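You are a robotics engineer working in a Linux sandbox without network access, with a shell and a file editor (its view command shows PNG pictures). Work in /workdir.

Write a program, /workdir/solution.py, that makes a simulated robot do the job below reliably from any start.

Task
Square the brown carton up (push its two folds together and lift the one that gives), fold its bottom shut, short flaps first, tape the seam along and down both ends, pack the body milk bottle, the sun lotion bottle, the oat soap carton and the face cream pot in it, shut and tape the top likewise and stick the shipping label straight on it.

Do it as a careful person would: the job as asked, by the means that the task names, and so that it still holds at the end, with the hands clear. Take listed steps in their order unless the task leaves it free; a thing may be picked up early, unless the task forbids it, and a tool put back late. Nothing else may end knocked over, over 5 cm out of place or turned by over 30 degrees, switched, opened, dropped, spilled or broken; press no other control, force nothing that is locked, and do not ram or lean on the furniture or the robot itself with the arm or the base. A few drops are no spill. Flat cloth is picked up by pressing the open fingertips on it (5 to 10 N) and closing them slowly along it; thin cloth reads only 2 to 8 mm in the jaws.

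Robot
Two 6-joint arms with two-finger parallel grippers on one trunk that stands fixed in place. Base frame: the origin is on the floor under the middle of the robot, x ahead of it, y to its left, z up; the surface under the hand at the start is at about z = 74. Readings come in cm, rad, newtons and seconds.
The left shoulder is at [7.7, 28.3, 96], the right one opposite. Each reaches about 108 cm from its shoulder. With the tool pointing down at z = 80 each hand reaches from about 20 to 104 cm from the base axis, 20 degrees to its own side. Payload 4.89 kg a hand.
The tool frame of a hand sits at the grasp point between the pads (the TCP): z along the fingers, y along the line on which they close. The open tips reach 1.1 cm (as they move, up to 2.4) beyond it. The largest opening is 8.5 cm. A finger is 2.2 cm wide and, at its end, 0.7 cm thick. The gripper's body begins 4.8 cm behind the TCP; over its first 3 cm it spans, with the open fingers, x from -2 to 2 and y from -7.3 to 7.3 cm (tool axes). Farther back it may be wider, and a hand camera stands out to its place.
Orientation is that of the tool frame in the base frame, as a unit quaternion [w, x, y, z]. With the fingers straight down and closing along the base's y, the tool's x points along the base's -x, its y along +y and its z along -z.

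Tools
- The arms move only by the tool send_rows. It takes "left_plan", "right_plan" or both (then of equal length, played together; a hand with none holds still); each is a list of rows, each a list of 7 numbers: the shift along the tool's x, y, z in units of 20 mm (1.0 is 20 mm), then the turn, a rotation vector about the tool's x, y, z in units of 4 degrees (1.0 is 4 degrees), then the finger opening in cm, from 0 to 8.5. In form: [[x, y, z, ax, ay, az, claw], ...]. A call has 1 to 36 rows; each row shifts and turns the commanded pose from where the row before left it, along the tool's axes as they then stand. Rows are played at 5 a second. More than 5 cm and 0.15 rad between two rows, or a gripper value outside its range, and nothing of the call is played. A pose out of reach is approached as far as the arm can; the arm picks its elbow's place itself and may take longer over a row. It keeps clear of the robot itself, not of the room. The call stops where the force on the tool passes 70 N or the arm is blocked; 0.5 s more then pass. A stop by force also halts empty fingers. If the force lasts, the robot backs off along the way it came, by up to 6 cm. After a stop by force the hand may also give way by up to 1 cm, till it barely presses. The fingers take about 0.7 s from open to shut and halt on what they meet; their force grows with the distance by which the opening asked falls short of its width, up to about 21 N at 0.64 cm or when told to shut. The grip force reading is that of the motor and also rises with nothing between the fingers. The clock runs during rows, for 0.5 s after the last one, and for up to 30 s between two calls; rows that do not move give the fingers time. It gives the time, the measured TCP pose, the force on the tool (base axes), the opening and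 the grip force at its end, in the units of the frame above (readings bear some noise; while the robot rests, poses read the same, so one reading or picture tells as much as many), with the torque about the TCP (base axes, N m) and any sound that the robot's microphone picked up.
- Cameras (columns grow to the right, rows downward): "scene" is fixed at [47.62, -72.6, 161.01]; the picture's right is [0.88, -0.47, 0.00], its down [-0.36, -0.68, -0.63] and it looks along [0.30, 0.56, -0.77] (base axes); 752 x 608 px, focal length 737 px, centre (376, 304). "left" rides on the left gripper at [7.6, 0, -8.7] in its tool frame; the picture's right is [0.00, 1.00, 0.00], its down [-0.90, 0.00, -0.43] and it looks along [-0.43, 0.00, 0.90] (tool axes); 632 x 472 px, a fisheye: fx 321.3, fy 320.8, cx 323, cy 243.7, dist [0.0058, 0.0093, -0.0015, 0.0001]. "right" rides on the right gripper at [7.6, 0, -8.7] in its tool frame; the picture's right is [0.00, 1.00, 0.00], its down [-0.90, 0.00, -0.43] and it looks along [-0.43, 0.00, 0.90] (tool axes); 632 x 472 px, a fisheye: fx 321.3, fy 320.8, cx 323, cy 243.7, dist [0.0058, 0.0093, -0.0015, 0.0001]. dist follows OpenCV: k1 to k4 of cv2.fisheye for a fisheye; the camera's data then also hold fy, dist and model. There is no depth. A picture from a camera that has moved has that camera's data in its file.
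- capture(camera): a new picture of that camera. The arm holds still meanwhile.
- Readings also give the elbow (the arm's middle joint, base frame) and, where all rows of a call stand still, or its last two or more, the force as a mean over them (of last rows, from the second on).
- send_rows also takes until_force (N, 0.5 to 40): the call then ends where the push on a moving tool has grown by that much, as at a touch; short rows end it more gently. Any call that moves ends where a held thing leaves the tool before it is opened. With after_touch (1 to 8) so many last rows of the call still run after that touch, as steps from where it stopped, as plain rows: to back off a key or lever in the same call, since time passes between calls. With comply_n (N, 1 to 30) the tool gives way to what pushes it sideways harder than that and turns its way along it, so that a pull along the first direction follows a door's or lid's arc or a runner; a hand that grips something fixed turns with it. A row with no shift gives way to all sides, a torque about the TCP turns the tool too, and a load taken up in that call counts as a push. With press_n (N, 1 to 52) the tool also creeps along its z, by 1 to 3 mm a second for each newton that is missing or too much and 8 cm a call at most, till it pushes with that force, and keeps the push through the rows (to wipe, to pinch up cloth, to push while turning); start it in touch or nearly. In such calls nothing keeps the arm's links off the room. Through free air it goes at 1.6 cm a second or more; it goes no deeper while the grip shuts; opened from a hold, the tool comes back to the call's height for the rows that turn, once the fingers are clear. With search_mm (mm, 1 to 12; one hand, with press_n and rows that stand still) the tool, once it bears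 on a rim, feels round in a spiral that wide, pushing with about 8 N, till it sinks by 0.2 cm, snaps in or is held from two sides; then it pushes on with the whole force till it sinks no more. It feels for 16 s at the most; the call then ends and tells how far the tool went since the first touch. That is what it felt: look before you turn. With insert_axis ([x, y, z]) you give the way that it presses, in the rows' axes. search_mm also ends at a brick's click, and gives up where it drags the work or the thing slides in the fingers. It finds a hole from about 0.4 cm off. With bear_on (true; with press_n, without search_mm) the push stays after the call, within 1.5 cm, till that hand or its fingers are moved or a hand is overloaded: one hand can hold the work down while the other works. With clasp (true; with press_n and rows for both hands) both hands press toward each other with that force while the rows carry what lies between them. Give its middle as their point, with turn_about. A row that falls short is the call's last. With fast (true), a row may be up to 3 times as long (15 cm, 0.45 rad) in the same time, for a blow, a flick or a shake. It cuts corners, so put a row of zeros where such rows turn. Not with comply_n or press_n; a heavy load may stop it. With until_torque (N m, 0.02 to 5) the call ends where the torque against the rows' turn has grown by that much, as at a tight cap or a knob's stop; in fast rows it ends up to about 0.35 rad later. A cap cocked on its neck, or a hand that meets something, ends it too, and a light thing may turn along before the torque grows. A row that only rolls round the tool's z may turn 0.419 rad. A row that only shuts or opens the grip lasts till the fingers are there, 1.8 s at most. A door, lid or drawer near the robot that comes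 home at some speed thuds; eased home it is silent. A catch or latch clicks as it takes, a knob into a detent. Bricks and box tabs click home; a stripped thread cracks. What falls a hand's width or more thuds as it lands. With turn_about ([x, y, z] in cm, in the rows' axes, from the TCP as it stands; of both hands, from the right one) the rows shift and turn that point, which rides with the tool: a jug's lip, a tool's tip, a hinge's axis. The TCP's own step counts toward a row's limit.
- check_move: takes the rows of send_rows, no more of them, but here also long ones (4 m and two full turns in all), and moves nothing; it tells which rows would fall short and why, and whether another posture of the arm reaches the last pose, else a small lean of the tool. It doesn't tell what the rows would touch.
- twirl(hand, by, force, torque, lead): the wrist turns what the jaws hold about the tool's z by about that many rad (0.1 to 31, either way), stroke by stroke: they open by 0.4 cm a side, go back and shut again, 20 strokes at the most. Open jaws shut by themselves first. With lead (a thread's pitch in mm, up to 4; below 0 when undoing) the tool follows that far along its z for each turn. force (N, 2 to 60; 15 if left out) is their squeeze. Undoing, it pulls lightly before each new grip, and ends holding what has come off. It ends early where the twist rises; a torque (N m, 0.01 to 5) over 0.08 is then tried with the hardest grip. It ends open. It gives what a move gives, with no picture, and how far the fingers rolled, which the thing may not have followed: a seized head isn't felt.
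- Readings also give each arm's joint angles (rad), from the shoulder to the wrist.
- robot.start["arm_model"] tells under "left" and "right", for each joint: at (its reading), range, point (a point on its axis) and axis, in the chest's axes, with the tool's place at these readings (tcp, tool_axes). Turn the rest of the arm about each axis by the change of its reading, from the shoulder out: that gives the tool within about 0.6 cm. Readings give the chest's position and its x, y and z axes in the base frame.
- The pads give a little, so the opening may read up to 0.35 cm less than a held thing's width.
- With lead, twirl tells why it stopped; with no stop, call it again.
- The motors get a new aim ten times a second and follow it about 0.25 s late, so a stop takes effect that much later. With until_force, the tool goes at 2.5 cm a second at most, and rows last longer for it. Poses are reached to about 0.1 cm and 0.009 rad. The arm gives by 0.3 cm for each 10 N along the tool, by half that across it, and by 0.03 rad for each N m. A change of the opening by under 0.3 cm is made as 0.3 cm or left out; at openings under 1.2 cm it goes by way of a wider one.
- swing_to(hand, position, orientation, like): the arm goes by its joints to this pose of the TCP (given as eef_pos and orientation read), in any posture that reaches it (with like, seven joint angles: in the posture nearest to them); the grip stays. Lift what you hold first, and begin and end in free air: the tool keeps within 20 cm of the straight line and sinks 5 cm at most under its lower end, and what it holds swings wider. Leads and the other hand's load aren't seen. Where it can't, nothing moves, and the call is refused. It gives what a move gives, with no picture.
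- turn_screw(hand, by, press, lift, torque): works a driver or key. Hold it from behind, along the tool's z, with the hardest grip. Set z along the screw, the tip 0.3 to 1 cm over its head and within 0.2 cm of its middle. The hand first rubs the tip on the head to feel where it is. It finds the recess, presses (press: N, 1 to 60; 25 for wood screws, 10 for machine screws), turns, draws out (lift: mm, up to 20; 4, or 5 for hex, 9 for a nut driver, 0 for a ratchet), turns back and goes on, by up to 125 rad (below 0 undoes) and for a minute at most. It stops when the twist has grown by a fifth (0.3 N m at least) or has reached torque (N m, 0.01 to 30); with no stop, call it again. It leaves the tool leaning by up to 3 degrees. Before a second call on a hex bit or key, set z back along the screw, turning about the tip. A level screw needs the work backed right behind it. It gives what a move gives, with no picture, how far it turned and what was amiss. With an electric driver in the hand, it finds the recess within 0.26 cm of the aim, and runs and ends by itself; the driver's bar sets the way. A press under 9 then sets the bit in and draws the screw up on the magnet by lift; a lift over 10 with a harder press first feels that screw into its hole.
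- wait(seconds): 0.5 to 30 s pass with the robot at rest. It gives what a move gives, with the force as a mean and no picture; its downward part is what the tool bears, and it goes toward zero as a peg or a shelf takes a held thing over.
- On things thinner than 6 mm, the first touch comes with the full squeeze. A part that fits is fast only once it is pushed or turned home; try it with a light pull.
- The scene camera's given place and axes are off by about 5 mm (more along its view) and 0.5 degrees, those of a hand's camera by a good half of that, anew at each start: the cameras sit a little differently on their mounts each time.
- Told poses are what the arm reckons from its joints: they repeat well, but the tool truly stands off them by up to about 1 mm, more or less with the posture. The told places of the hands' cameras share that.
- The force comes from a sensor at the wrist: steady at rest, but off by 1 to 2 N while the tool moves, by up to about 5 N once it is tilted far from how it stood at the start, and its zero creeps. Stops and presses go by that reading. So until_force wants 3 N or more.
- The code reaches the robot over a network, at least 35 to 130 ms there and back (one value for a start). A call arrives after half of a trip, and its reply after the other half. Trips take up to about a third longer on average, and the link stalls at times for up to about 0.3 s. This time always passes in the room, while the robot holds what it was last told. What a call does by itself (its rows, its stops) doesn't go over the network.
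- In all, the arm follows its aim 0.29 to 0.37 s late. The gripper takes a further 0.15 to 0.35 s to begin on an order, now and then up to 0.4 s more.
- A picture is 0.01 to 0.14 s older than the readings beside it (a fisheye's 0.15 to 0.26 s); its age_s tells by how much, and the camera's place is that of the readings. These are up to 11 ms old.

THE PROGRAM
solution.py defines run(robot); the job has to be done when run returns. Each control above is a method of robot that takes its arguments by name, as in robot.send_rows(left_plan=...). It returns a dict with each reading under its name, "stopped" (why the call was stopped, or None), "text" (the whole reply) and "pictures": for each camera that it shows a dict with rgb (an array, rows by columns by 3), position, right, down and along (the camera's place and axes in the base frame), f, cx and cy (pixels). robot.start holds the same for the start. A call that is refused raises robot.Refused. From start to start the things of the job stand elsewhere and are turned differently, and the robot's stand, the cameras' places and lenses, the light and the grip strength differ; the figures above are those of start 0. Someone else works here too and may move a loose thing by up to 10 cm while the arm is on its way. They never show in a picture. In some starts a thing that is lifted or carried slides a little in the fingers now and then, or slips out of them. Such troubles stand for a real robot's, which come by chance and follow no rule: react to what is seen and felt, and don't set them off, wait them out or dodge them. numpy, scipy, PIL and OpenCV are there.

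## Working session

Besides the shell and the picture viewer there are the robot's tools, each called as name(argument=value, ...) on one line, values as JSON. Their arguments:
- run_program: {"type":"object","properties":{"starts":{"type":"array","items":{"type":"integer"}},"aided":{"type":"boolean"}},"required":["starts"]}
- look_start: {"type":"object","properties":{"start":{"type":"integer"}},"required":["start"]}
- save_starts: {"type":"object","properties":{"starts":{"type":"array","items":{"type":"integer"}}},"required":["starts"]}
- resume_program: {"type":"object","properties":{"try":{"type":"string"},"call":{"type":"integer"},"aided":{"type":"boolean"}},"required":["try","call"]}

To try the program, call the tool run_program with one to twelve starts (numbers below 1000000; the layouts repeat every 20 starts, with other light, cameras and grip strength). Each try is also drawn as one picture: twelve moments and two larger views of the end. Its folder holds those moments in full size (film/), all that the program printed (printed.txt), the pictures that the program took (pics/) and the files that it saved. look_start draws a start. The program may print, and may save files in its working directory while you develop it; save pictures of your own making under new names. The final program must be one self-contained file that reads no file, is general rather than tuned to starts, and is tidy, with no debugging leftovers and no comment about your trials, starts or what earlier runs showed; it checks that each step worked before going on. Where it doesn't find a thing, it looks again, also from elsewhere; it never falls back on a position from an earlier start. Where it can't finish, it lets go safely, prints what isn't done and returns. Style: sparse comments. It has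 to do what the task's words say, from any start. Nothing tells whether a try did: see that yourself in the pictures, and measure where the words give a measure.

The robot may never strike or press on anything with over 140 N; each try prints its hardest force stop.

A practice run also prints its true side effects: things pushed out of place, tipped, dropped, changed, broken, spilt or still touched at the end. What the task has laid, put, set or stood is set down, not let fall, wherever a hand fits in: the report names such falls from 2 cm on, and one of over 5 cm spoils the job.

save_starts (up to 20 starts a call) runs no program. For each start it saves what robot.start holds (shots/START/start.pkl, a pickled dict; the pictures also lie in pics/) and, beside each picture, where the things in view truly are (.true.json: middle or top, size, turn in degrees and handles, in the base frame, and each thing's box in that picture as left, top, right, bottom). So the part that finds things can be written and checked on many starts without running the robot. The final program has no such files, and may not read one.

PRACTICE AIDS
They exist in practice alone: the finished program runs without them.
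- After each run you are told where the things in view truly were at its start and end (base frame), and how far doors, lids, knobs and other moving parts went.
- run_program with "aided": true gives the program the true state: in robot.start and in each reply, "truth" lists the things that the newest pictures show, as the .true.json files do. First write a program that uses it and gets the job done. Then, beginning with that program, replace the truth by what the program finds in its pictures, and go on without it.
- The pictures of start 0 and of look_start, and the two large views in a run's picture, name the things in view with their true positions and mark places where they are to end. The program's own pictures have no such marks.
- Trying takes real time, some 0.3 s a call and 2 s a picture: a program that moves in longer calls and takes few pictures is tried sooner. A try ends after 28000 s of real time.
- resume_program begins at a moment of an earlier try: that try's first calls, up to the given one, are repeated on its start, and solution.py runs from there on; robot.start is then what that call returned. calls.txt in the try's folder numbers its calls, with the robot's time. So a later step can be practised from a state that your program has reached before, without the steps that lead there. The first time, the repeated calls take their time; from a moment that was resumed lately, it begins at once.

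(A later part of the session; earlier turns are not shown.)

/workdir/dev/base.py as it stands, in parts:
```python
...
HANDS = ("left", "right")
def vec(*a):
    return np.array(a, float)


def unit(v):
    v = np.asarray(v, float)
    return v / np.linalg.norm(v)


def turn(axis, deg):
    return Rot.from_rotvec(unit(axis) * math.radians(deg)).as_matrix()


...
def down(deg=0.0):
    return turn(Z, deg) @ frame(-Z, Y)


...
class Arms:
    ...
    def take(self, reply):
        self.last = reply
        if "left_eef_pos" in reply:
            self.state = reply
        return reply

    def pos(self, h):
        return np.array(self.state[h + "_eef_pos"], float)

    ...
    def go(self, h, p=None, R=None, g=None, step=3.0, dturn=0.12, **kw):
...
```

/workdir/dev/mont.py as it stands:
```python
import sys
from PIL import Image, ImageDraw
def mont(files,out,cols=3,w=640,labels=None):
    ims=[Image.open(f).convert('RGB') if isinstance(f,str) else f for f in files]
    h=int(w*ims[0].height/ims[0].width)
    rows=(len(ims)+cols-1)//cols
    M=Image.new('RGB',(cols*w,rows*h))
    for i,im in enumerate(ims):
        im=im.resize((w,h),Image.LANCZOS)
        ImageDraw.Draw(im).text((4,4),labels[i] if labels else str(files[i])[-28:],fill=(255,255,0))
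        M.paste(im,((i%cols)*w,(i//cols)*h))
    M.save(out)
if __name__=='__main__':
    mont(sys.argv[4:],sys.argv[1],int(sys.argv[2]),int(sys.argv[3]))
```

View /workdir/view/a.png

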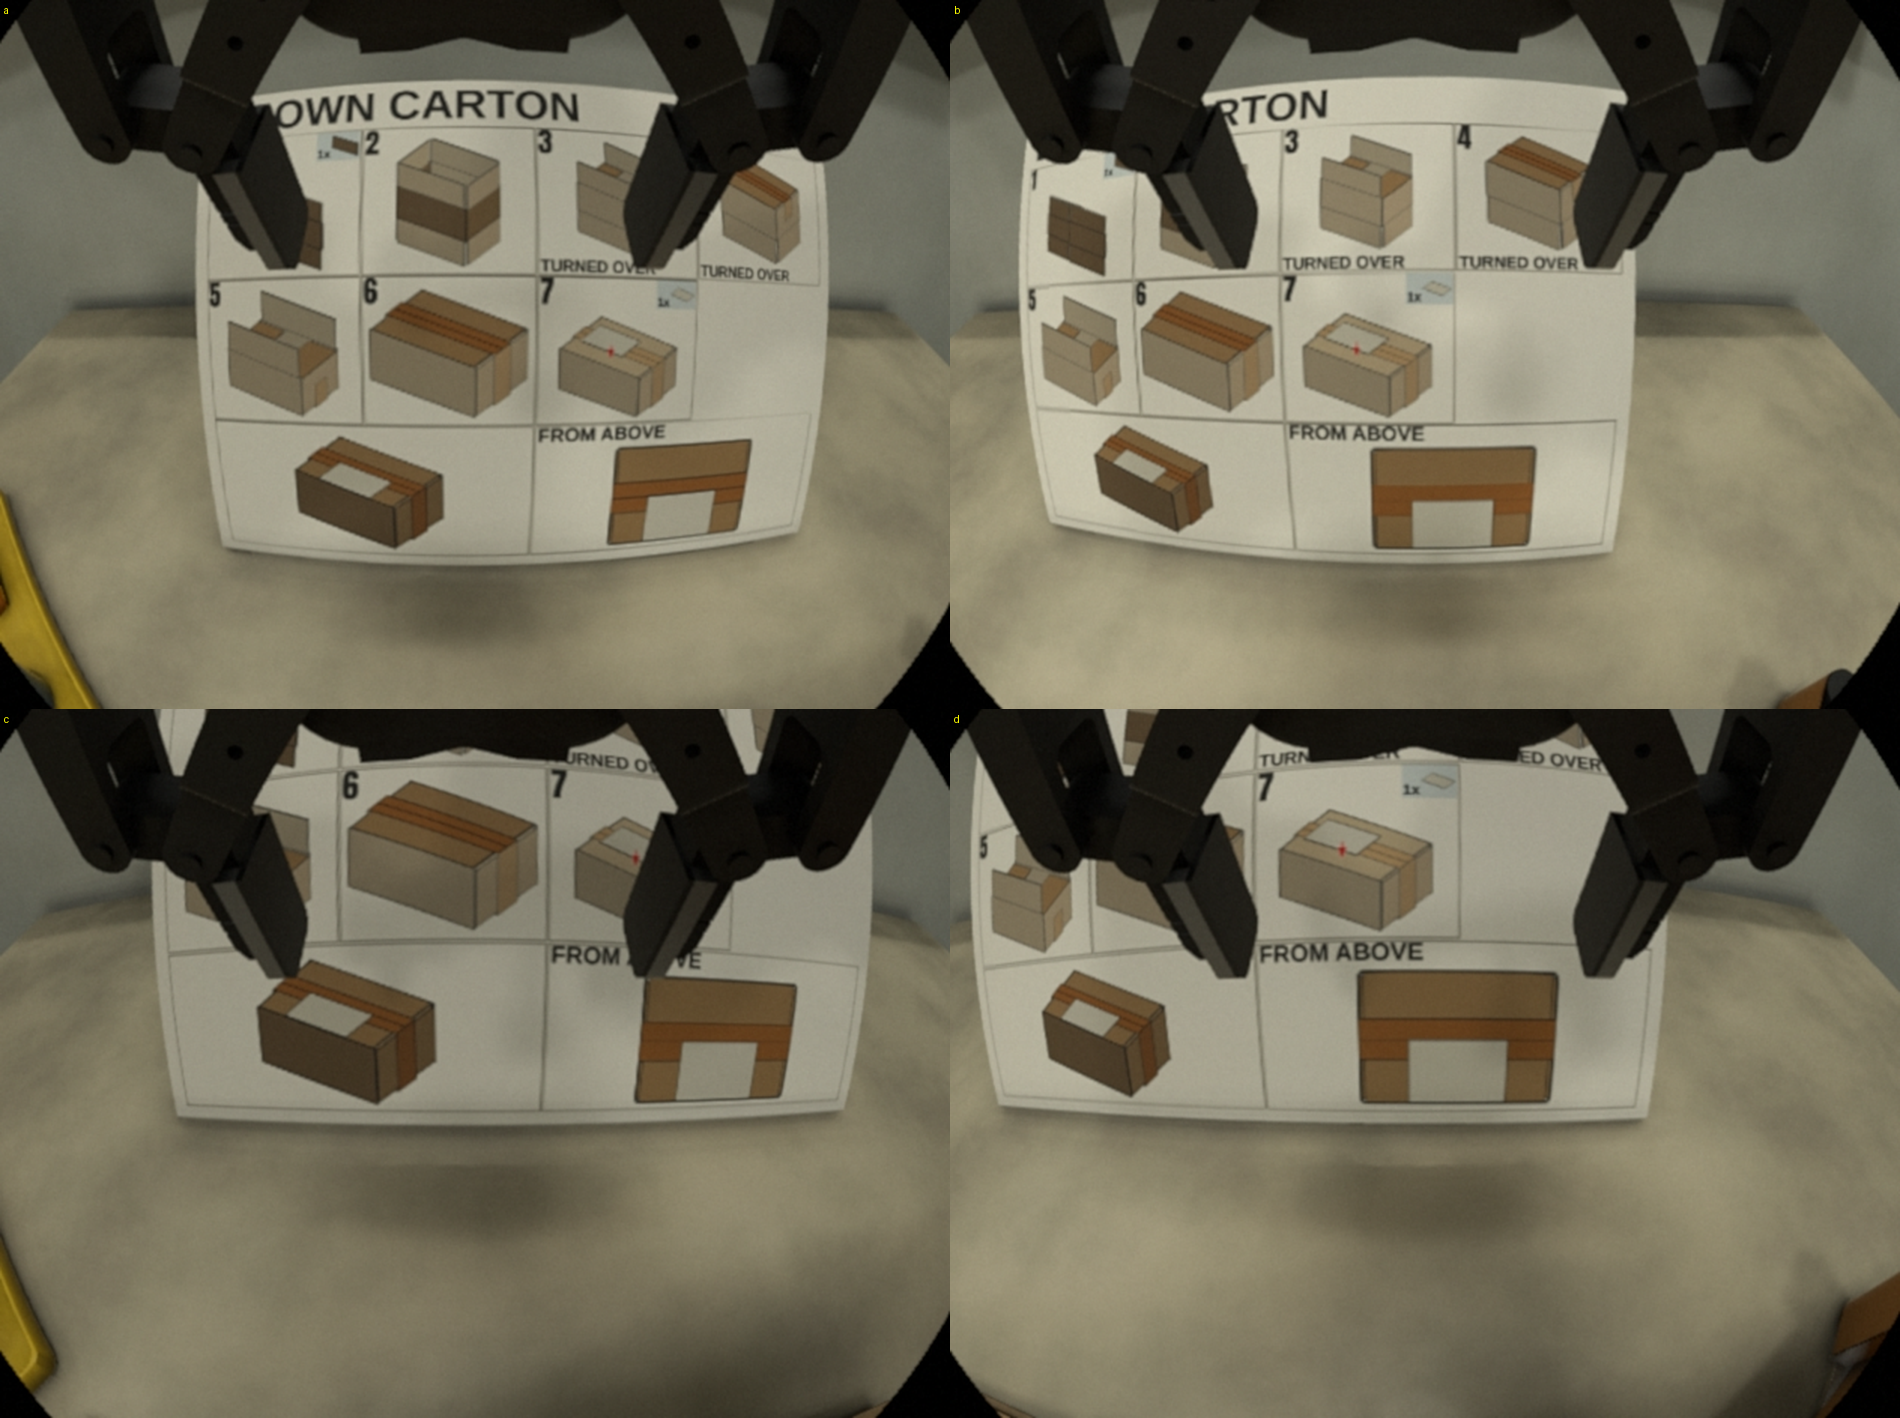

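View /workdir/view/b.png

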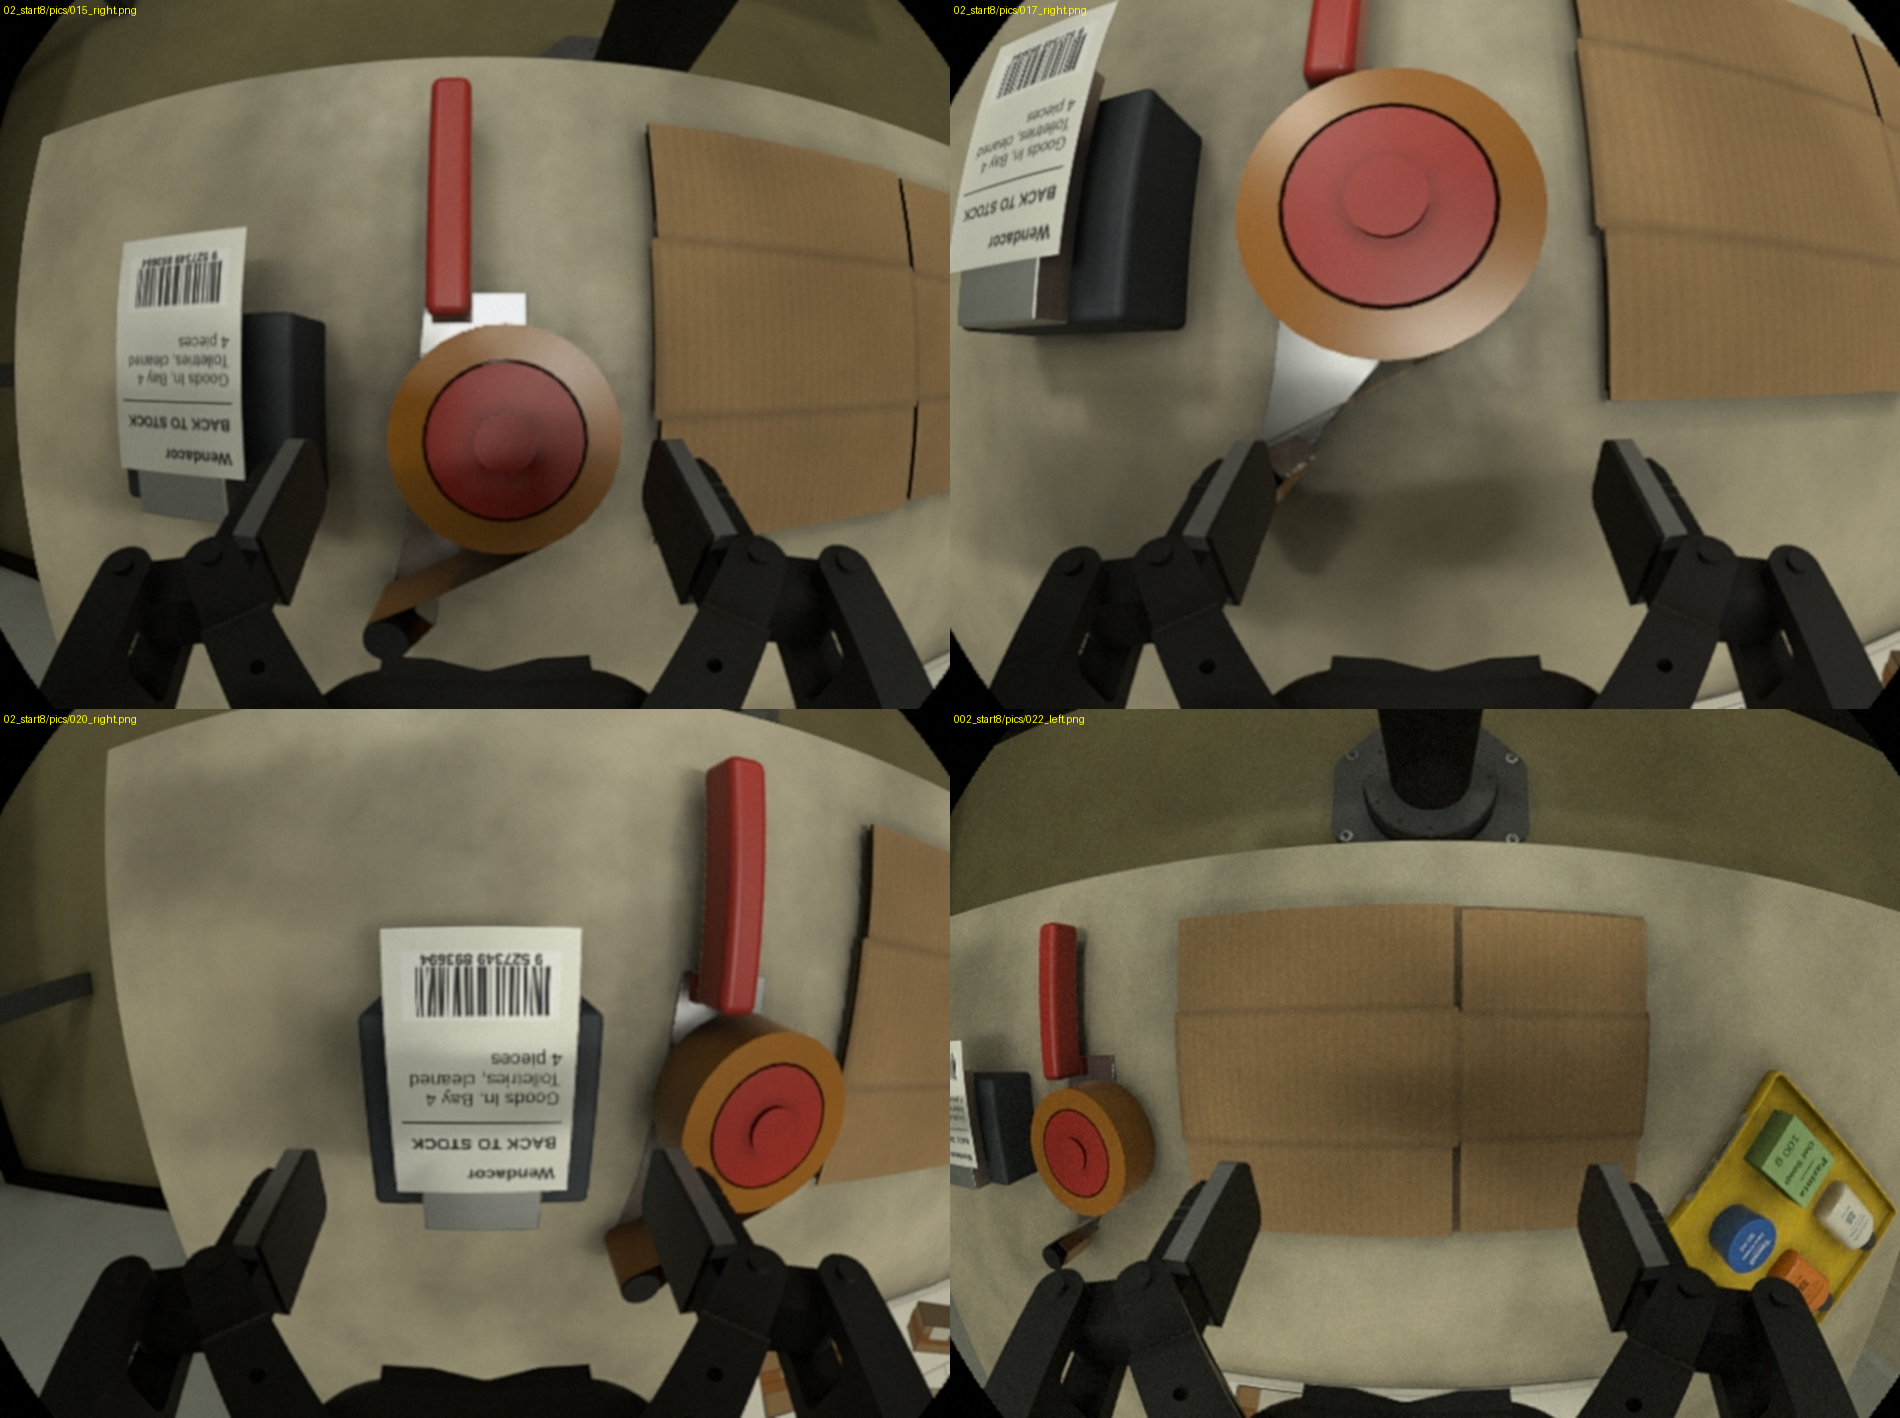

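```bash
cd /workdir; cat > dev/dbg.py <<'E'

np.set_printoptions(precision=2, suppress=True, linewidth=200)
CT = np.column_stack([[0, 1, 0], [-0.903, 0, -0.43], [-0.43, 0, 0.903]])
def eye_pose(eye, target, up):
    a = unit(np.array(target, float) - eye)
    r = unit(np.cross(a, up))
    d = np.cross(a, r)
    R = Rot.from_matrix(np.column_stack([r, d, a]) @ CT.T).as_matrix()
    return np.array(eye, float) - R @ vec(7.6, 0, -8.7), R
def truth(r):
    return {t['name'].replace('brown carton', 'C'): t for t in r.get('truth', [])}
def show(A, tag='', hands=HANDS):
    s = A.state
    T = truth(A.last)
    ang = ' '.join('%s=%.0f' % (''.join(w[:2] for w in n.split()[1:]), t['now']) for n, t in T.items() if 'now' in t)
    txt = ' | '.join('%s p%s F%s T%s g%.2f/%.0f' % (h[0], A.pos(h), np.array(s.get(h + '_mean force', s[h + '_contact_force'])), np.array(s[h + '_ft_torque']), s[h + '_finger_gap'], s[h + '_grip_force']) for h in hands)
    extra = {k: v for k, v in A.last.items() if not k.startswith(('left_', 'right_', 'chest', 'left joints', 'right joints')) and k not in ('text', 'clock', 'truth', 'pictures', 'taken') and v}
    print('%.1f %s: %s %s %s %s' % (s['clock'], tag, txt, ang, (T['C']['centre'], T['C']['yaw'], T['C']['tilt']) if 'C' in T else '', extra or ''))
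E
cat > dev/t2.py <<'E'
def run(robot):
    A = Arms(robot)
    def cam(h, eye, target, up):
        p, R = eye_pose(eye, target, up)
        A.go(h, p, R)
        show(A, 'cam', [h])
        robot.capture(camera=h)
    h = 'right'
    A.go(h, vec(55,-10,100), down(), 0.0)
    # touch the table, persistence test
    A.go(h, vec(74,-10,80), down(), 0.0)
    A.go(h, vec(74,-10,73), until_force=5, step=0.5); show(A,'touch',[h])
    A.take(robot.wait(seconds=0.5)); show(A,'wait',[h])
    A.take(robot.send_rows(right_plan=[[0,0,0.25,0,0,0,0]])); show(A,'push .5',[h])
    A.take(robot.wait(seconds=1)); show(A,'wait',[h])
    A.take(robot.send_rows(right_plan=[[0,0,0,0,0,0,0]]*3)); show(A,'zero',[h])
    A.take(robot.send_rows(right_plan=[[0,0,0,0,0,0,0]]*3)); show(A,'zero',[h])
    A.take(robot.send_rows(left_plan=[[0,0,0.5,0,0,0,8.5]]*3)); show(A,'left moves',[h])
    A.take(robot.send_rows(right_plan=[[0,0,0.1,0,0,0,0]])); show(A,'push .2',[h])
    A.take(robot.send_rows(right_plan=[[0,0,-0.1,0,0,0,0]])); show(A,'back .2',[h])
    A.go(h, vec(74,-10,80), down(), 8.5)
    A.go(h, vec(74,-10,73), until_force=5, step=0.5); show(A,'touch open',[h])
    A.go(h, vec(74,-10,95), down(), 8.5)
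    cam(h, vec(69,-32,96), vec(69.01,-32,74), -X)
    cam(h, vec(73,-32,93), vec(73.01,-32,74), -X)
    A.go(h, vec(51,-31.2,95), down(), 5)
    A.go(h, vec(51,-31.2,76.9), down(), 5); show(A,'at',[h])
    A.go(h, g=0.0); show(A,'grip',[h])
    A.take(robot.wait(seconds=0.5)); show(A,'wait',[h])
    robot.capture(camera=h)
    A.go(h, vec(51,-31.2,95), down(), step=1.5); show(A,'lift',[h])
    A.take(robot.wait(seconds=1)); show(A,'wait',[h]); print(truth(A.last).get('red tape gun'))
    robot.capture(camera=h)
    A.go(h, vec(51,-15,90), down(45), step=1.5); show(A,'turn',[h])
    print(truth(A.last).get('red tape gun'))
    nose = vec(51,-15,90) + turn(Z,45) @ vec(18,-2,0)
    cam('left', nose + vec(0,0,22), nose + vec(0.01,0,0), turn(Z,45) @ X * -1)
    cam('left', nose + vec(0,5,19), nose + vec(0,5.01,0), Y*-1 )
    cam('left', nose + vec(0,12,16), nose + vec(0,0,5), Z)
    cam('left', nose + vec(5,18,5), nose + vec(0,0,5), Z)
    robot.capture(camera='scene')
E
cat dev/base.py dev/dbg.py dev/t2.py > solution.py
```

```text
(no output)
```

run_program(starts=[8], aided=true)

```text
start 8: the program ran to its end; ended at 54 s after 36 calls; force stops 0; side effects: tape gun is still touched; picture: runs/003_start8/film.png
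truly, at the start (base frame, cm): brown carton middle [54.8, 6.2, 74.2], turned -90.0 degrees; body milk bottle middle [70.2, 44.4, 75.7], turned -35.0 degrees; brown carton inside top [50.3, 6.2, 81.8], turned -90.0 degrees; sun lotion bottle middle [77.1, 39.6, 75.7], turned -35.0 degrees; oat soap carton middle [62.2, 32.8, 75.9], turned -35.0 degrees; face cream pot middle [69.1, 28.0, 76.4], turned -35.0 degrees; shipping label middle [56.3, -44.0, 81.5], turned -90.0 degrees; brown carton back wall middle [54.8, -8.8, 75.1], turned to 178.0 degrees (shut 90.0, open 0.0); brown carton right wall middle [54.8, -12.3, 74.4], turned to 2.0 degrees (shut 90.0, open 0.0); brown carton back top flap middle [63.7, -8.8, 75.1], turned to 0.0 degrees (shut 90.0, open 0.0); brown carton back bottom flap middle [45.9, -8.8, 75.1], turned to 0.0 degrees (shut 90.0, open 0.0); brown carton right top flap middle [63.3, -12.3, 74.4], turned to -0.0 degrees (shut 90.0, open 0.0); brown carton right bottom flap middle [46.3, -12.3, 74.4], turned to -0.0 degrees (shut 90.0, open 0.0); yellow kit tray middle [69.9, 36.6, 74.9], turned -35.0 degrees; red tape gun middle [56.8, -29.5, 76.9], turned 0.0 degrees; brown carton front top flap middle [63.7, 6.2, 74.2], turned to 0.0 degrees (shut 90.0, open 0.0)
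truly, at the end (base frame, cm): body milk bottle middle [70.2, 44.4, 75.7], turned -35.0 degrees; face cream pot middle [69.1, 28.0, 76.4], turned -35.0 degrees; shipping label middle [56.3, -44.0, 81.5], turned -90.0 degrees; red tape gun middle [53.8, -9.7, 90.0], turned 45.0 degrees; brown carton right wall middle [54.8, -12.3, 74.4], turned to 2.0 degrees (shut 90.0, open 0.0); brown carton right bottom flap middle [46.3, -12.3, 74.4], turned to -0.0 degrees (shut 90.0, open 0.0); brown carton back wall middle [54.8, -8.8, 75.1], turned to 178.0 degrees (shut 90.0, open 0.0); brown carton back bottom flap middle [45.9, -8.8, 75.1], turned to 0.0 degrees (shut 90.0, open 0.0); brown carton right top flap middle [63.3, -12.3, 74.4], turned to -0.0 degrees (shut 90.0, open 0.0); brown carton back top flap middle [63.7, -8.8, 75.1], turned to 0.0 degrees (shut 90.0, open 0.0); brown carton front top flap middle [63.7, 6.2, 74.2], turned to 0.0 degrees (shut 90.0, open 0.0); brown carton left top flap middle [63.3, 9.7, 74.8], turned to 0.0 degrees (shut 90.0, open 0.0); brown carton left wall middle [54.8, 9.7, 74.8], turned to 2.0 degrees (shut 90.0, open 0.0); brown carton front bottom flap middle [45.9, 6.2, 74.2], turned to 0.0 degrees (shut 90.0, open 0.0); brown carton left bottom flap middle [46.3, 9.7, 74.8], turned to 0.0 degrees (shut 90.0, open 0.0); leaflet middle [94.8, -4.0, 87.3], turned -90.0 degrees
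truly, parts that move: brown carton back wall turns from 90 (shut) to 0 (open) degrees: 178 at the start, 178 to 178 on the way, 178 at the end; brown carton right wall turns from 90 (shut) to 0 (open) degrees: 2 at the start, 2 to 2 on the way, 2 at the end; brown carton back top flap turns from 90 (shut) to 0 (open) degrees: 0 at the start, 0 to 0 on the way, 0 at the end; brown carton back bottom flap turns from 90 (shut) to 0 (open) degrees: 0 at the start, 0 to 0 on the way, 0 at the end; brown carton right top flap turns from 90 (shut) to 0 (open) degrees: -0 at the start, -0 to -0 on the way, -0 at the end; brown carton right bottom flap turns from 90 (shut) to 0 (open) degrees: -0 at the start, -0 to -0 on the way, -0 at the end; brown carton front top flap turns from 90 (shut) to 0 (open) degrees: 0 at the start, 0 to 0 on the way, 0 at the end; brown carton left top flap turns from 90 (shut) to 0 (open) degrees: 0 at the start, 0 to 0 on the way, 0 at the end
 r p[ 72.14 -31.92  84.96] F[0.2 0.  0. ] T[ 0.02  0.06 -0.01] g8.52/0 ritofl=-0 batofl=0 riwa=2 bawa=178 ribofl=-0 lewa=2 ([54.8, 6.2, 74.2], -90.0, 0) 
27.5 cam: r p[ 76.07 -31.96  81.8 ] F[-0.3 -0.4  0.2] T[ 0.05 -0.05 -0.03] g8.52/0 ritofl=-0 batofl=0 riwa=2 bawa=178 lewa=2 ([54.8, 6.2, 74.2], -90.0, 0) 
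32.5 at: r p[ 51.03 -31.26  76.89] F[ 0.2 -0.2  0.2] T[0.02 0.02 0.01] g5.00/0 riwa=2 ribofl=-0 ritofl=-0 bawa=178 babofl=0 batofl=0 ([54.8, 6.2, 74.2], -90.0, 0) 
34.3 grip: r p[ 51.04 -31.26  76.93] F[-0.03 -0.12  0.39] T[ 0.04 -0.12 -0.04] g2.20/43 riwa=2 ribofl=-0 ritofl=-0 bawa=178 babofl=0 batofl=0 ([54.8, 6.2, 74.2], -90.0, 0) 
35.4 wait: r p[ 51.03 -31.26  76.93] F[-0.33 -0.19  0.55] T[ 0.06  0.23 -0.01] g2.20/43 riwa=2 ribofl=-0 ritofl=-0 bawa=178 babofl=0 batofl=0 ([54.8, 6.2, 74.2], -90.0, 0) 
39.0 lift: r p[ 50.96 -31.26  94.97] F[ 0.2  0.  -4.7] T[-0.07  0.37 -0.02] g2.20/43 riwa=2 ribofl=-0 bawa=178 babofl=0 ritofl=-0 batofl=0 ([54.8, 6.2, 74.2], -90.0, 0) 
40.6 wait: r p[ 51.02 -31.16  94.97] F[-0.13 -0.08 -4.56] T[-0.09  0.3  -0.01] g2.20/43 riwa=2 ribofl=-0 bawa=178 babofl=0 ritofl=-0 batofl=0 ([54.8, 6.2, 74.2], -90.0, 0) 
{'name': 'red tape gun', 'centre': [56.7, -29.4, 94.9], 'size': [30.7, 12.5, 5.8], 'yaw': 0.0, 'tilt': 0, 'foot_top_z': [92.0, 97.8], 'handles': [[47.4, -31.2, 94.9]]}
44.0 turn: r p[ 51.01 -15.    90.08] F[-0.2 -0.4 -4.3] T[-0.23  0.15  0.01] g2.20/43 riwa=2 ribofl=-0 bawa=178 babofl=0 ritofl=-0 batofl=0 frbofl=0 ([54.8, 6.2, 74.2], -90.0, 0) 
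{'name': 'red tape gun', 'centre': [53.8, -9.7, 90.0], 'size': [30.7, 12.5, 5.8], 'yaw': 45.0, 'tilt': 0, 'foot_top_z': [87.1, 93.0], 'handles': [[48.5, -17.6, 90.0]]}
47.7 cam: l p[ 67.35  -1.49 100.93] F[0.  0.6 0.7] T[-0.1  -0.05  0.05] g8.52/0 riwa=2 ribofl=-0 bawa=178 babofl=0 ritofl=-0 batofl=0 frbofl=0 frtofl=0 ([54.8, 6.2, 74.2], -90.0, 0) 
50.0 cam: l p[65.13  4.48 97.85] F[ 0.7  0.7 -0.1] T[-0.11  0.06 -0.04] g8.52/0 riwa=2 ribofl=-0 bawa=178 babofl=0 ritofl=-0 batofl=0 letofl=0 frtofl=0 lewa=2  
52.3 cam: l p[65.14  2.25 96.14] F[-0.3  1.8  0.2] T[-0.13 -0.05  0.06] g8.52/0 riwa=2 ribofl=-0 bawa=178 babofl=0 ritofl=-0 batofl=0 frtofl=0 letofl=0 lewa=2  
54.0 cam: l p[65.72  2.57 94.79] F[-0.1  1.9  0.2] T[-0.1  -0.06  0.04] g8.52/0 riwa=2 ribofl=-0 bawa=178 babofl=0 ritofl=-0 batofl=0 frtofl=0 letofl=0 lewa=2  {'left hand out of reach, approached as far as the arm can': "row 3 (row 3: the arm can't take that pose from this posture; short by 0.6 cm and 0.087 rad)"}
```

```bash
cd /workdir; d=$(ls -d runs/* | tail -1); cut -c1-220 $d/printed.txt; python3 dev/mont.py view/a.png 3 632 $(ls $d/pics/*.png | tail -n +4)
```

```text
6.6 touch: r p[ 74.04 -10.03  76.45] F[ 0.  -0.2  1.3] T[ 0.06 -0.03  0.03] g0.00/31 batofl=0 ritofl=-0 bawa=178 frtofl=0 riwa=2 letofl=0 lewa=2 ([54.8, 6.2, 74.2], -90.0, 0) {'stopped': "stopped in row 10 (right hand): 
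7.7 wait: r p[ 74.04 -10.03  76.45] F[-0.28 -0.3   0.33] T[ 0.03 -0.05  0.01] g0.00/31 batofl=0 ritofl=-0 bawa=178 frtofl=0 riwa=2 letofl=0 lewa=2 ([54.8, 6.2, 74.2], -90.0, 0) 
8.8 push .5: r p[ 74.04 -10.02  76.44] F[-3.6 -1.7 10.2] T[0.03 0.02 0.01] g0.00/30 batofl=0 ritofl=-0 bawa=178 frtofl=0 riwa=2 letofl=0 lewa=2 ([54.8, 6.2, 74.2], -90.0, 0) 
10.4 wait: r p[ 74.04 -10.02  76.44] F[-3.41 -1.46 10.25] T[0.   0.02 0.01] g0.00/31 batofl=0 ritofl=-0 bawa=178 frtofl=0 riwa=2 letofl=0 lewa=2 ([54.8, 6.2, 74.2], -90.0, 0) 
11.8 zero: r p[ 74.04 -10.02  76.44] F[-3.39 -1.45 10.28] T[0.02 0.03 0.02] g0.00/31 batofl=0 ritofl=-0 bawa=178 frtofl=0 riwa=2 letofl=0 lewa=2 ([54.8, 6.2, 74.2], -90.0, 0) 
13.2 zero: r p[ 74.04 -10.02  76.44] F[-3.4  -1.48 10.26] T[0.02 0.04 0.02] g0.00/31 batofl=0 ritofl=-0 bawa=178 frtofl=0 riwa=2 letofl=0 lewa=2 ([54.8, 6.2, 74.2], -90.0, 0) 
14.6 left moves: r p[ 74.04 -10.02  76.44] F[-3.5 -1.6 10.4] T[0.02 0.04 0.01] g0.00/30 batofl=0 ritofl=-0 bawa=178 frtofl=0 riwa=2 letofl=0 lewa=2 ([54.8, 6.2, 74.2], -90.0, 0) 
15.6 push .2: r p[ 74.04 -10.02  76.44] F[-4.7 -1.9 14.6] T[-0.02  0.07  0.  ] g0.00/31 batofl=0 ritofl=-0 bawa=178 frtofl=0 riwa=2 letofl=0 lewa=2 ([54.8, 6.2, 74.2], -90.0, 0) 
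16.6 back .2: r p[ 74.04 -10.02  76.44] F[-3.5 -1.8 10.7] T[0.03 0.05 0.  ] g0.00/31 batofl=0 ritofl=-0 bawa=178 frtofl=0 riwa=2 letofl=0 lewa=2 ([54.8, 6.2, 74.2], -90.0, 0) 
21.3 touch open: r p[ 74.01 -10.01  75.12] F[-0.2 -0.4  1.3] T[0.01 0.03 0.02] g8.52/0 batofl=0 ritofl=-0 frtofl=0 bawa=178 riwa=2 letofl=0 lewa=2 ([54.8, 6.2, 74.2], -90.0, 0) {'stopped': "stopped in row 11 (right hand)
26.1 cam: r p[ 72.14 -31.92  84.96] F[0.2 0.  0. ] T[ 0.02  0.06 -0.01] g8.52/0 ritofl=-0 batofl=0 riwa=2 bawa=178 ribofl=-0 lewa=2 ([54.8, 6.2, 74.2], -90.0, 0) 
27.5 cam: r p[ 76.07 -31.96  81.8 ] F[-0.3 -0.4  0.2] T[ 0.05 -0.05 -0.03] g8.52/0 ritofl=-0 batofl=0 riwa=2 bawa=178 lewa=2 ([54.8, 6.2, 74.2], -90.0, 0) 
32.5 at: r p[ 51.03 -31.26  76.89] F[ 0.2 -0.2  0.2] T[0.02 0.02 0.01] g5.00/0 riwa=2 ribofl=-0 ritofl=-0 bawa=178 babofl=0 batofl=0 ([54.8, 6.2, 74.2], -90.0, 0) 
34.3 grip: r p[ 51.04 -31.26  76.93] F[-0.03 -0.12  0.39] T[ 0.04 -0.12 -0.04] g2.20/43 riwa=2 ribofl=-0 ritofl=-0 bawa=178 babofl=0 batofl=0 ([54.8, 6.2, 74.2], -90.0, 0) 
35.4 wait: r p[ 51.03 -31.26  76.93] F[-0.33 -0.19  0.55] T[ 0.06  0.23 -0.01] g2.20/43 riwa=2 ribofl=-0 ritofl=-0 bawa=178 babofl=0 batofl=0 ([54.8, 6.2, 74.2], -90.0, 0) 
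39.0 lift: r p[ 50.96 -31.26  94.97] F[ 0.2  0.  -4.7] T[-0.07  0.37 -0.02] g2.20/43 riwa=2 ribofl=-0 bawa=178 babofl=0 ritofl=-0 batofl=0 ([54.8, 6.2, 74.2], -90.0, 0) 
40.6 wait: r p[ 51.02 -31.16  94.97] F[-0.13 -0.08 -4.56] T[-0.09  0.3  -0.01] g2.20/43 riwa=2 ribofl=-0 bawa=178 babofl=0 ritofl=-0 batofl=0 ([54.8, 6.2, 74.2], -90.0, 0) 
{'name': 'red tape gun', 'centre': [56.7, -29.4, 94.9], 'size': [30.7, 12.5, 5.8], 'yaw': 0.0, 'tilt': 0, 'foot_top_z': [92.0, 97.8], 'handles': [[47.4, -31.2, 94.9]]}
44.0 turn: r p[ 51.01 -15.    90.08] F[-0.2 -0.4 -4.3] T[-0.23  0.15  0.01] g2.20/43 riwa=2 ribofl=-0 bawa=178 babofl=0 ritofl=-0 batofl=0 frbofl=0 ([54.8, 6.2, 74.2], -90.0, 0) 
{'name': 'red tape gun', 'centre': [53.8, -9.7, 90.0], 'size': [30.7, 12.5, 5.8], 'yaw': 45.0, 'tilt': 0, 'foot_top_z': [87.1, 93.0], 'handles': [[48.5, -17.6, 90.0]]}
47.7 cam: l p[ 67.35  -1.49 100.93] F[0.  0.6 0.7] T[-0.1  -0.05  0.05] g8.52/0 riwa=2 ribofl=-0 bawa=178 babofl=0 ritofl=-0 batofl=0 frbofl=0 frtofl=0 ([54.8, 6.2, 74.2], -90.0, 0) 
50.0 cam: l p[65.13  4.48 97.85] F[ 0.7  0.7 -0.1] T[-0.11  0.06 -0.04] g8.52/0 riwa=2 ribofl=-0 bawa=178 babofl=0 ritofl=-0 batofl=0 letofl=0 frtofl=0 lewa=2  
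52.3 cam: l p[65.14  2.25 96.14] F[-0.3  1.8  0.2] T[-0.13 -0.05  0.06] g8.52/0 riwa=2 ribofl=-0 bawa=178 babofl=0 ritofl=-0 batofl=0 frtofl=0 letofl=0 lewa=2  
54.0 cam: l p[65.72  2.57 94.79] F[-0.1  1.9  0.2] T[-0.1  -0.06  0.04] g8.52/0 riwa=2 ribofl=-0 bawa=178 babofl=0 ritofl=-0 batofl=0 frtofl=0 letofl=0 lewa=2  {'left hand out of reach, approached as far as the arm can':
```

View /workdir/view/a.png

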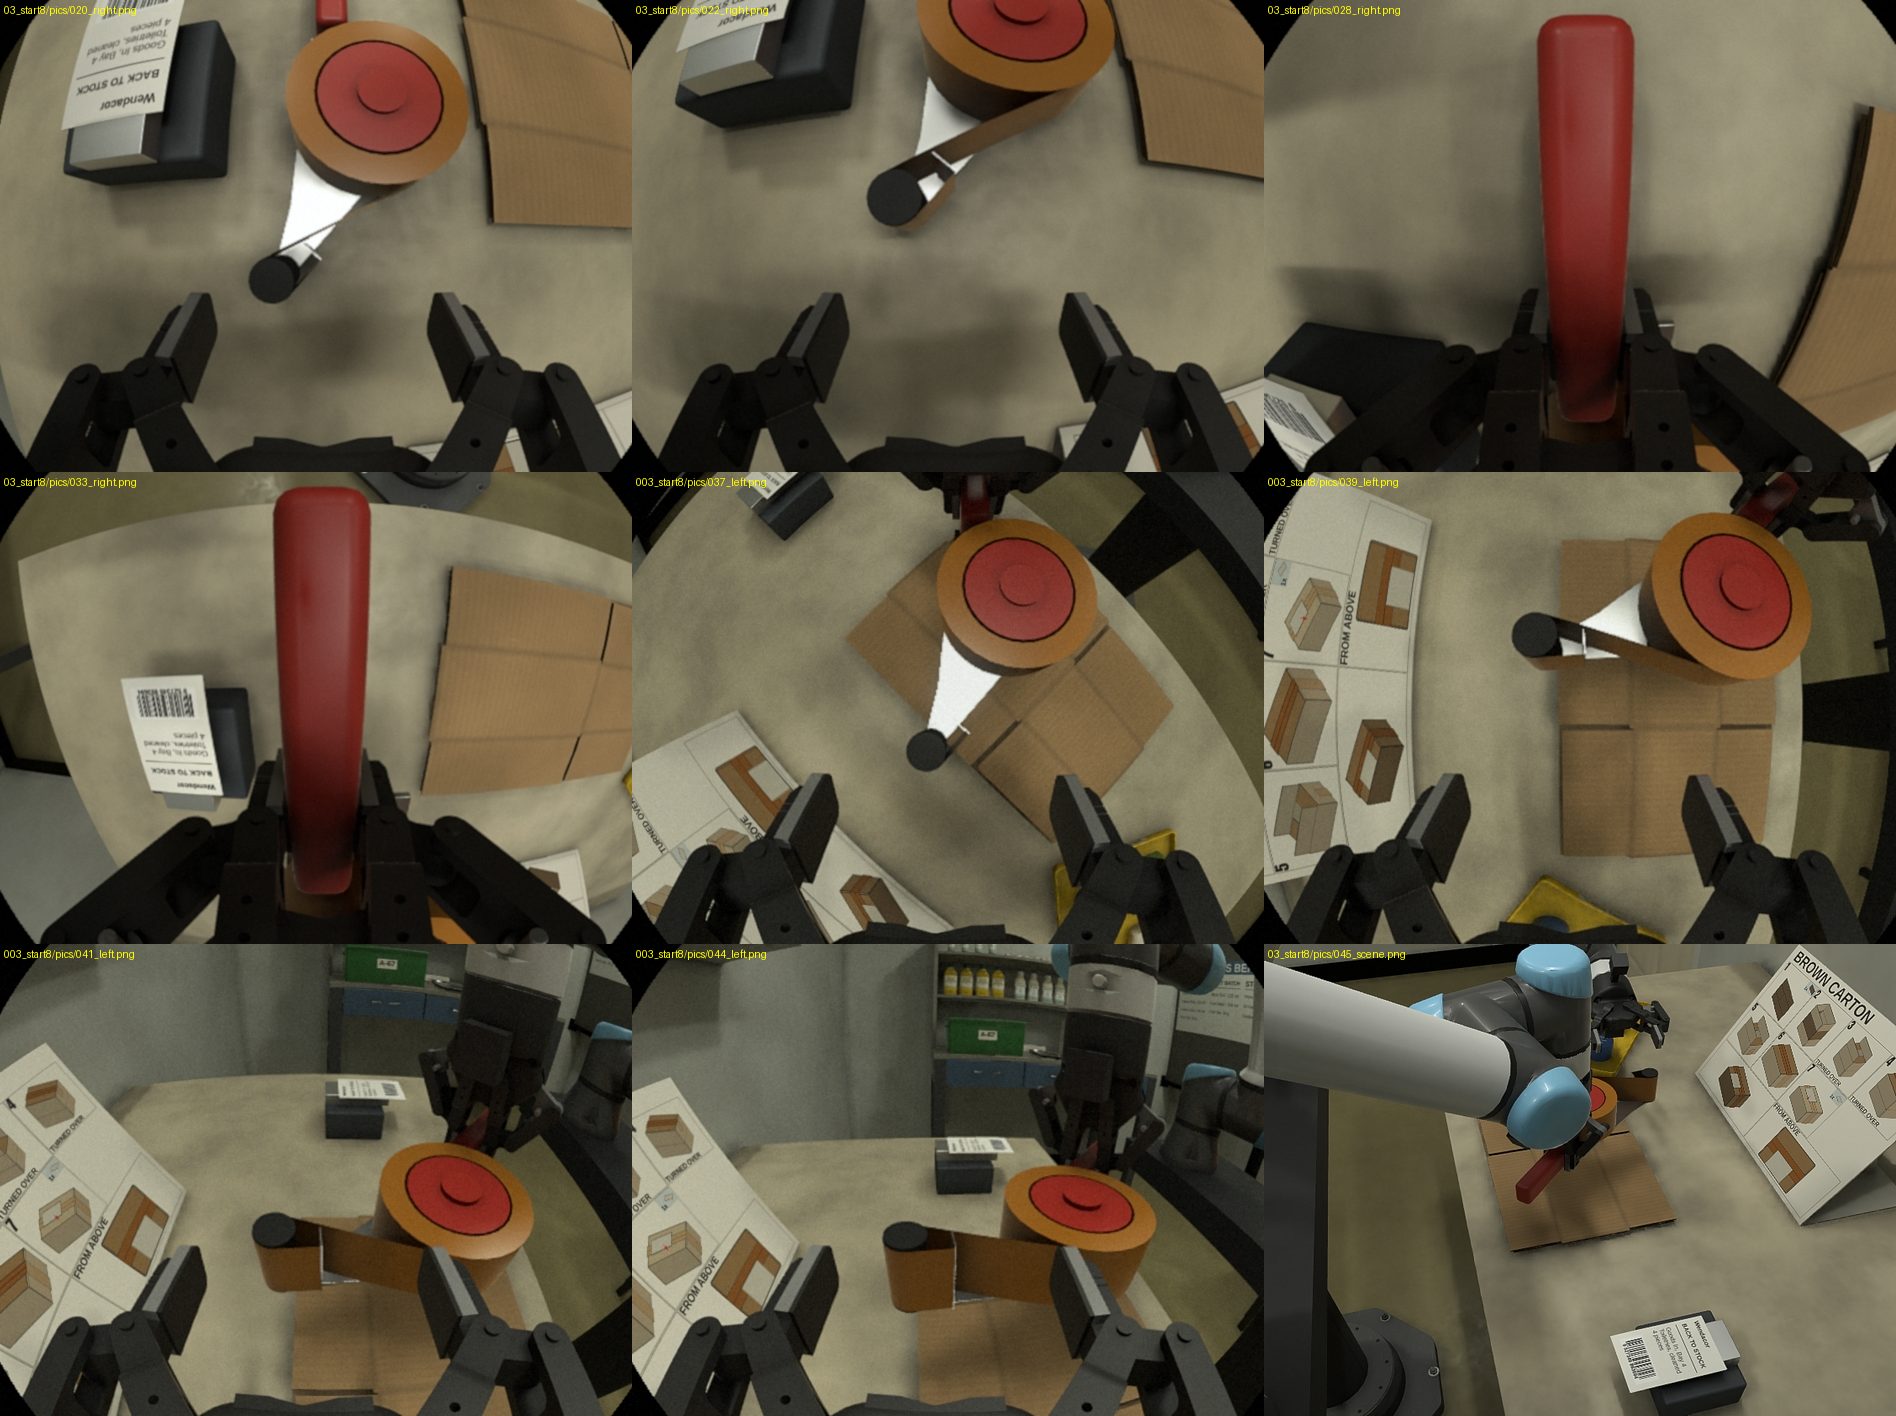

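```bash
cd /workdir; cat > dev/cam.py <<'E'
import json, numpy as np, cv2
from PIL import Image
def load(path):
    c = json.load(open(path.replace('.png', '.json')))
    c = {k: (np.array(v, float) if isinstance(v, list) else v) for k, v in c.items()}
    c['rgb'] = np.array(Image.open(path).convert('RGB'))
    return c
def project(c, P):
    d = np.asarray(P, float) - c['position']
    x, y, z = d @ c['right'], d @ c['down'], d @ c['along']
    if c.get('model') == 'fisheye':
        r = np.hypot(x, y) + 1e-9
        t = np.arctan2(r, z); k = c['dist']
        s = t * (1 + k[0]*t**2 + k[1]*t**4 + k[2]*t**6 + k[3]*t**8) / r
        return np.stack([c['cx'] + c['f']*x*s, c['cy'] + c['fy']*y*s], -1)
    return np.stack([c['cx'] + c['f']*x/z, c['cy'] + c['f']*y/z], -1)
def ray(c, uv):
    uv = np.asarray(uv, float)
    x = (uv[..., 0]-c['cx'])/c['f']; y = (uv[..., 1]-c['cy'])/c.get('fy', c['f'])
    if c.get('model') == 'fisheye':
        r = np.hypot(x, y)+1e-12; t = r.copy(); k = c['dist']
        for _ in range(8): t = r/(1 + k[0]*t**2 + k[1]*t**4 + k[2]*t**6 + k[3]*t**8)
        x, y, z = x/r*np.sin(t), y/r*np.sin(t), np.cos(t)
    else: z = np.ones_like(x)
    d = x[..., None]*c['right'] + y[..., None]*c['down'] + z[..., None]*c['along']
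    return d/np.linalg.norm(d, axis=-1, keepdims=True)
def plane(c, o, u, v, ur, vr, ppc, grid=1):
    us = np.arange(ur[0], ur[1], 1/ppc); vs = np.arange(vr[1], vr[0], -1/ppc)
    P = np.array(o,float) + us[None,:,None]*np.array(u,float) + vs[:,None,None]*np.array(v,float)
    m = project(c, P).astype(np.float32)
    im = cv2.remap(c['rgb'], m[...,0], m[...,1], cv2.INTER_CUBIC)
    if grid:
        ov = im.copy()
        for a in np.arange(np.ceil(ur[0]/grid)*grid, ur[1], grid):
            x = int(round((a-ur[0])*ppc)); cv2.line(ov,(x,0),(x,im.shape[0]),(0,255,255),1); cv2.putText(im,'%g'%a,(x+2,12),0,0.4,(255,255,0))
        for a in np.arange(np.ceil(vr[0]/grid)*grid, vr[1], grid):
            y = int(round((vr[1]-a)*ppc)); cv2.line(ov,(0,y),(im.shape[1],y),(0,255,255),1); cv2.putText(im,'%g'%a,(2,y-2),0,0.4,(255,255,0))
        im = cv2.addWeighted(im,0.8,ov,0.2,0)
    return im
def tri(obs):
    A = np.zeros((3,3)); b = np.zeros(3)
    for c, uv in obs:
        d = ray(c, uv); M = np.eye(3)-np.outer(d,d); A += M; b += M@c['position']
    return np.linalg.solve(A,b)
E
python3 - <<'E'
import sys; sys.path.insert(0,'dev')
from cam import *
a=load('runs/003_start8/pics/020_right.png'); b=load('runs/003_start8/pics/022_right.png'); c=load('runs/002_start8/pics/015_right.png')
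ims=[plane(k,(0,0,79.3),(1,0,0),(0,1,0),(62,74),(-36,-26),60) for k in (a,b)]
top=np.hstack(ims)
d=plane(c,(0,0,79.3),(1,0,0),(0,1,0),(38,74),(-38,-21),40)
Image.fromarray(np.vstack([top,d])).save('view/a.png')
E
```

```text
(no output)
```

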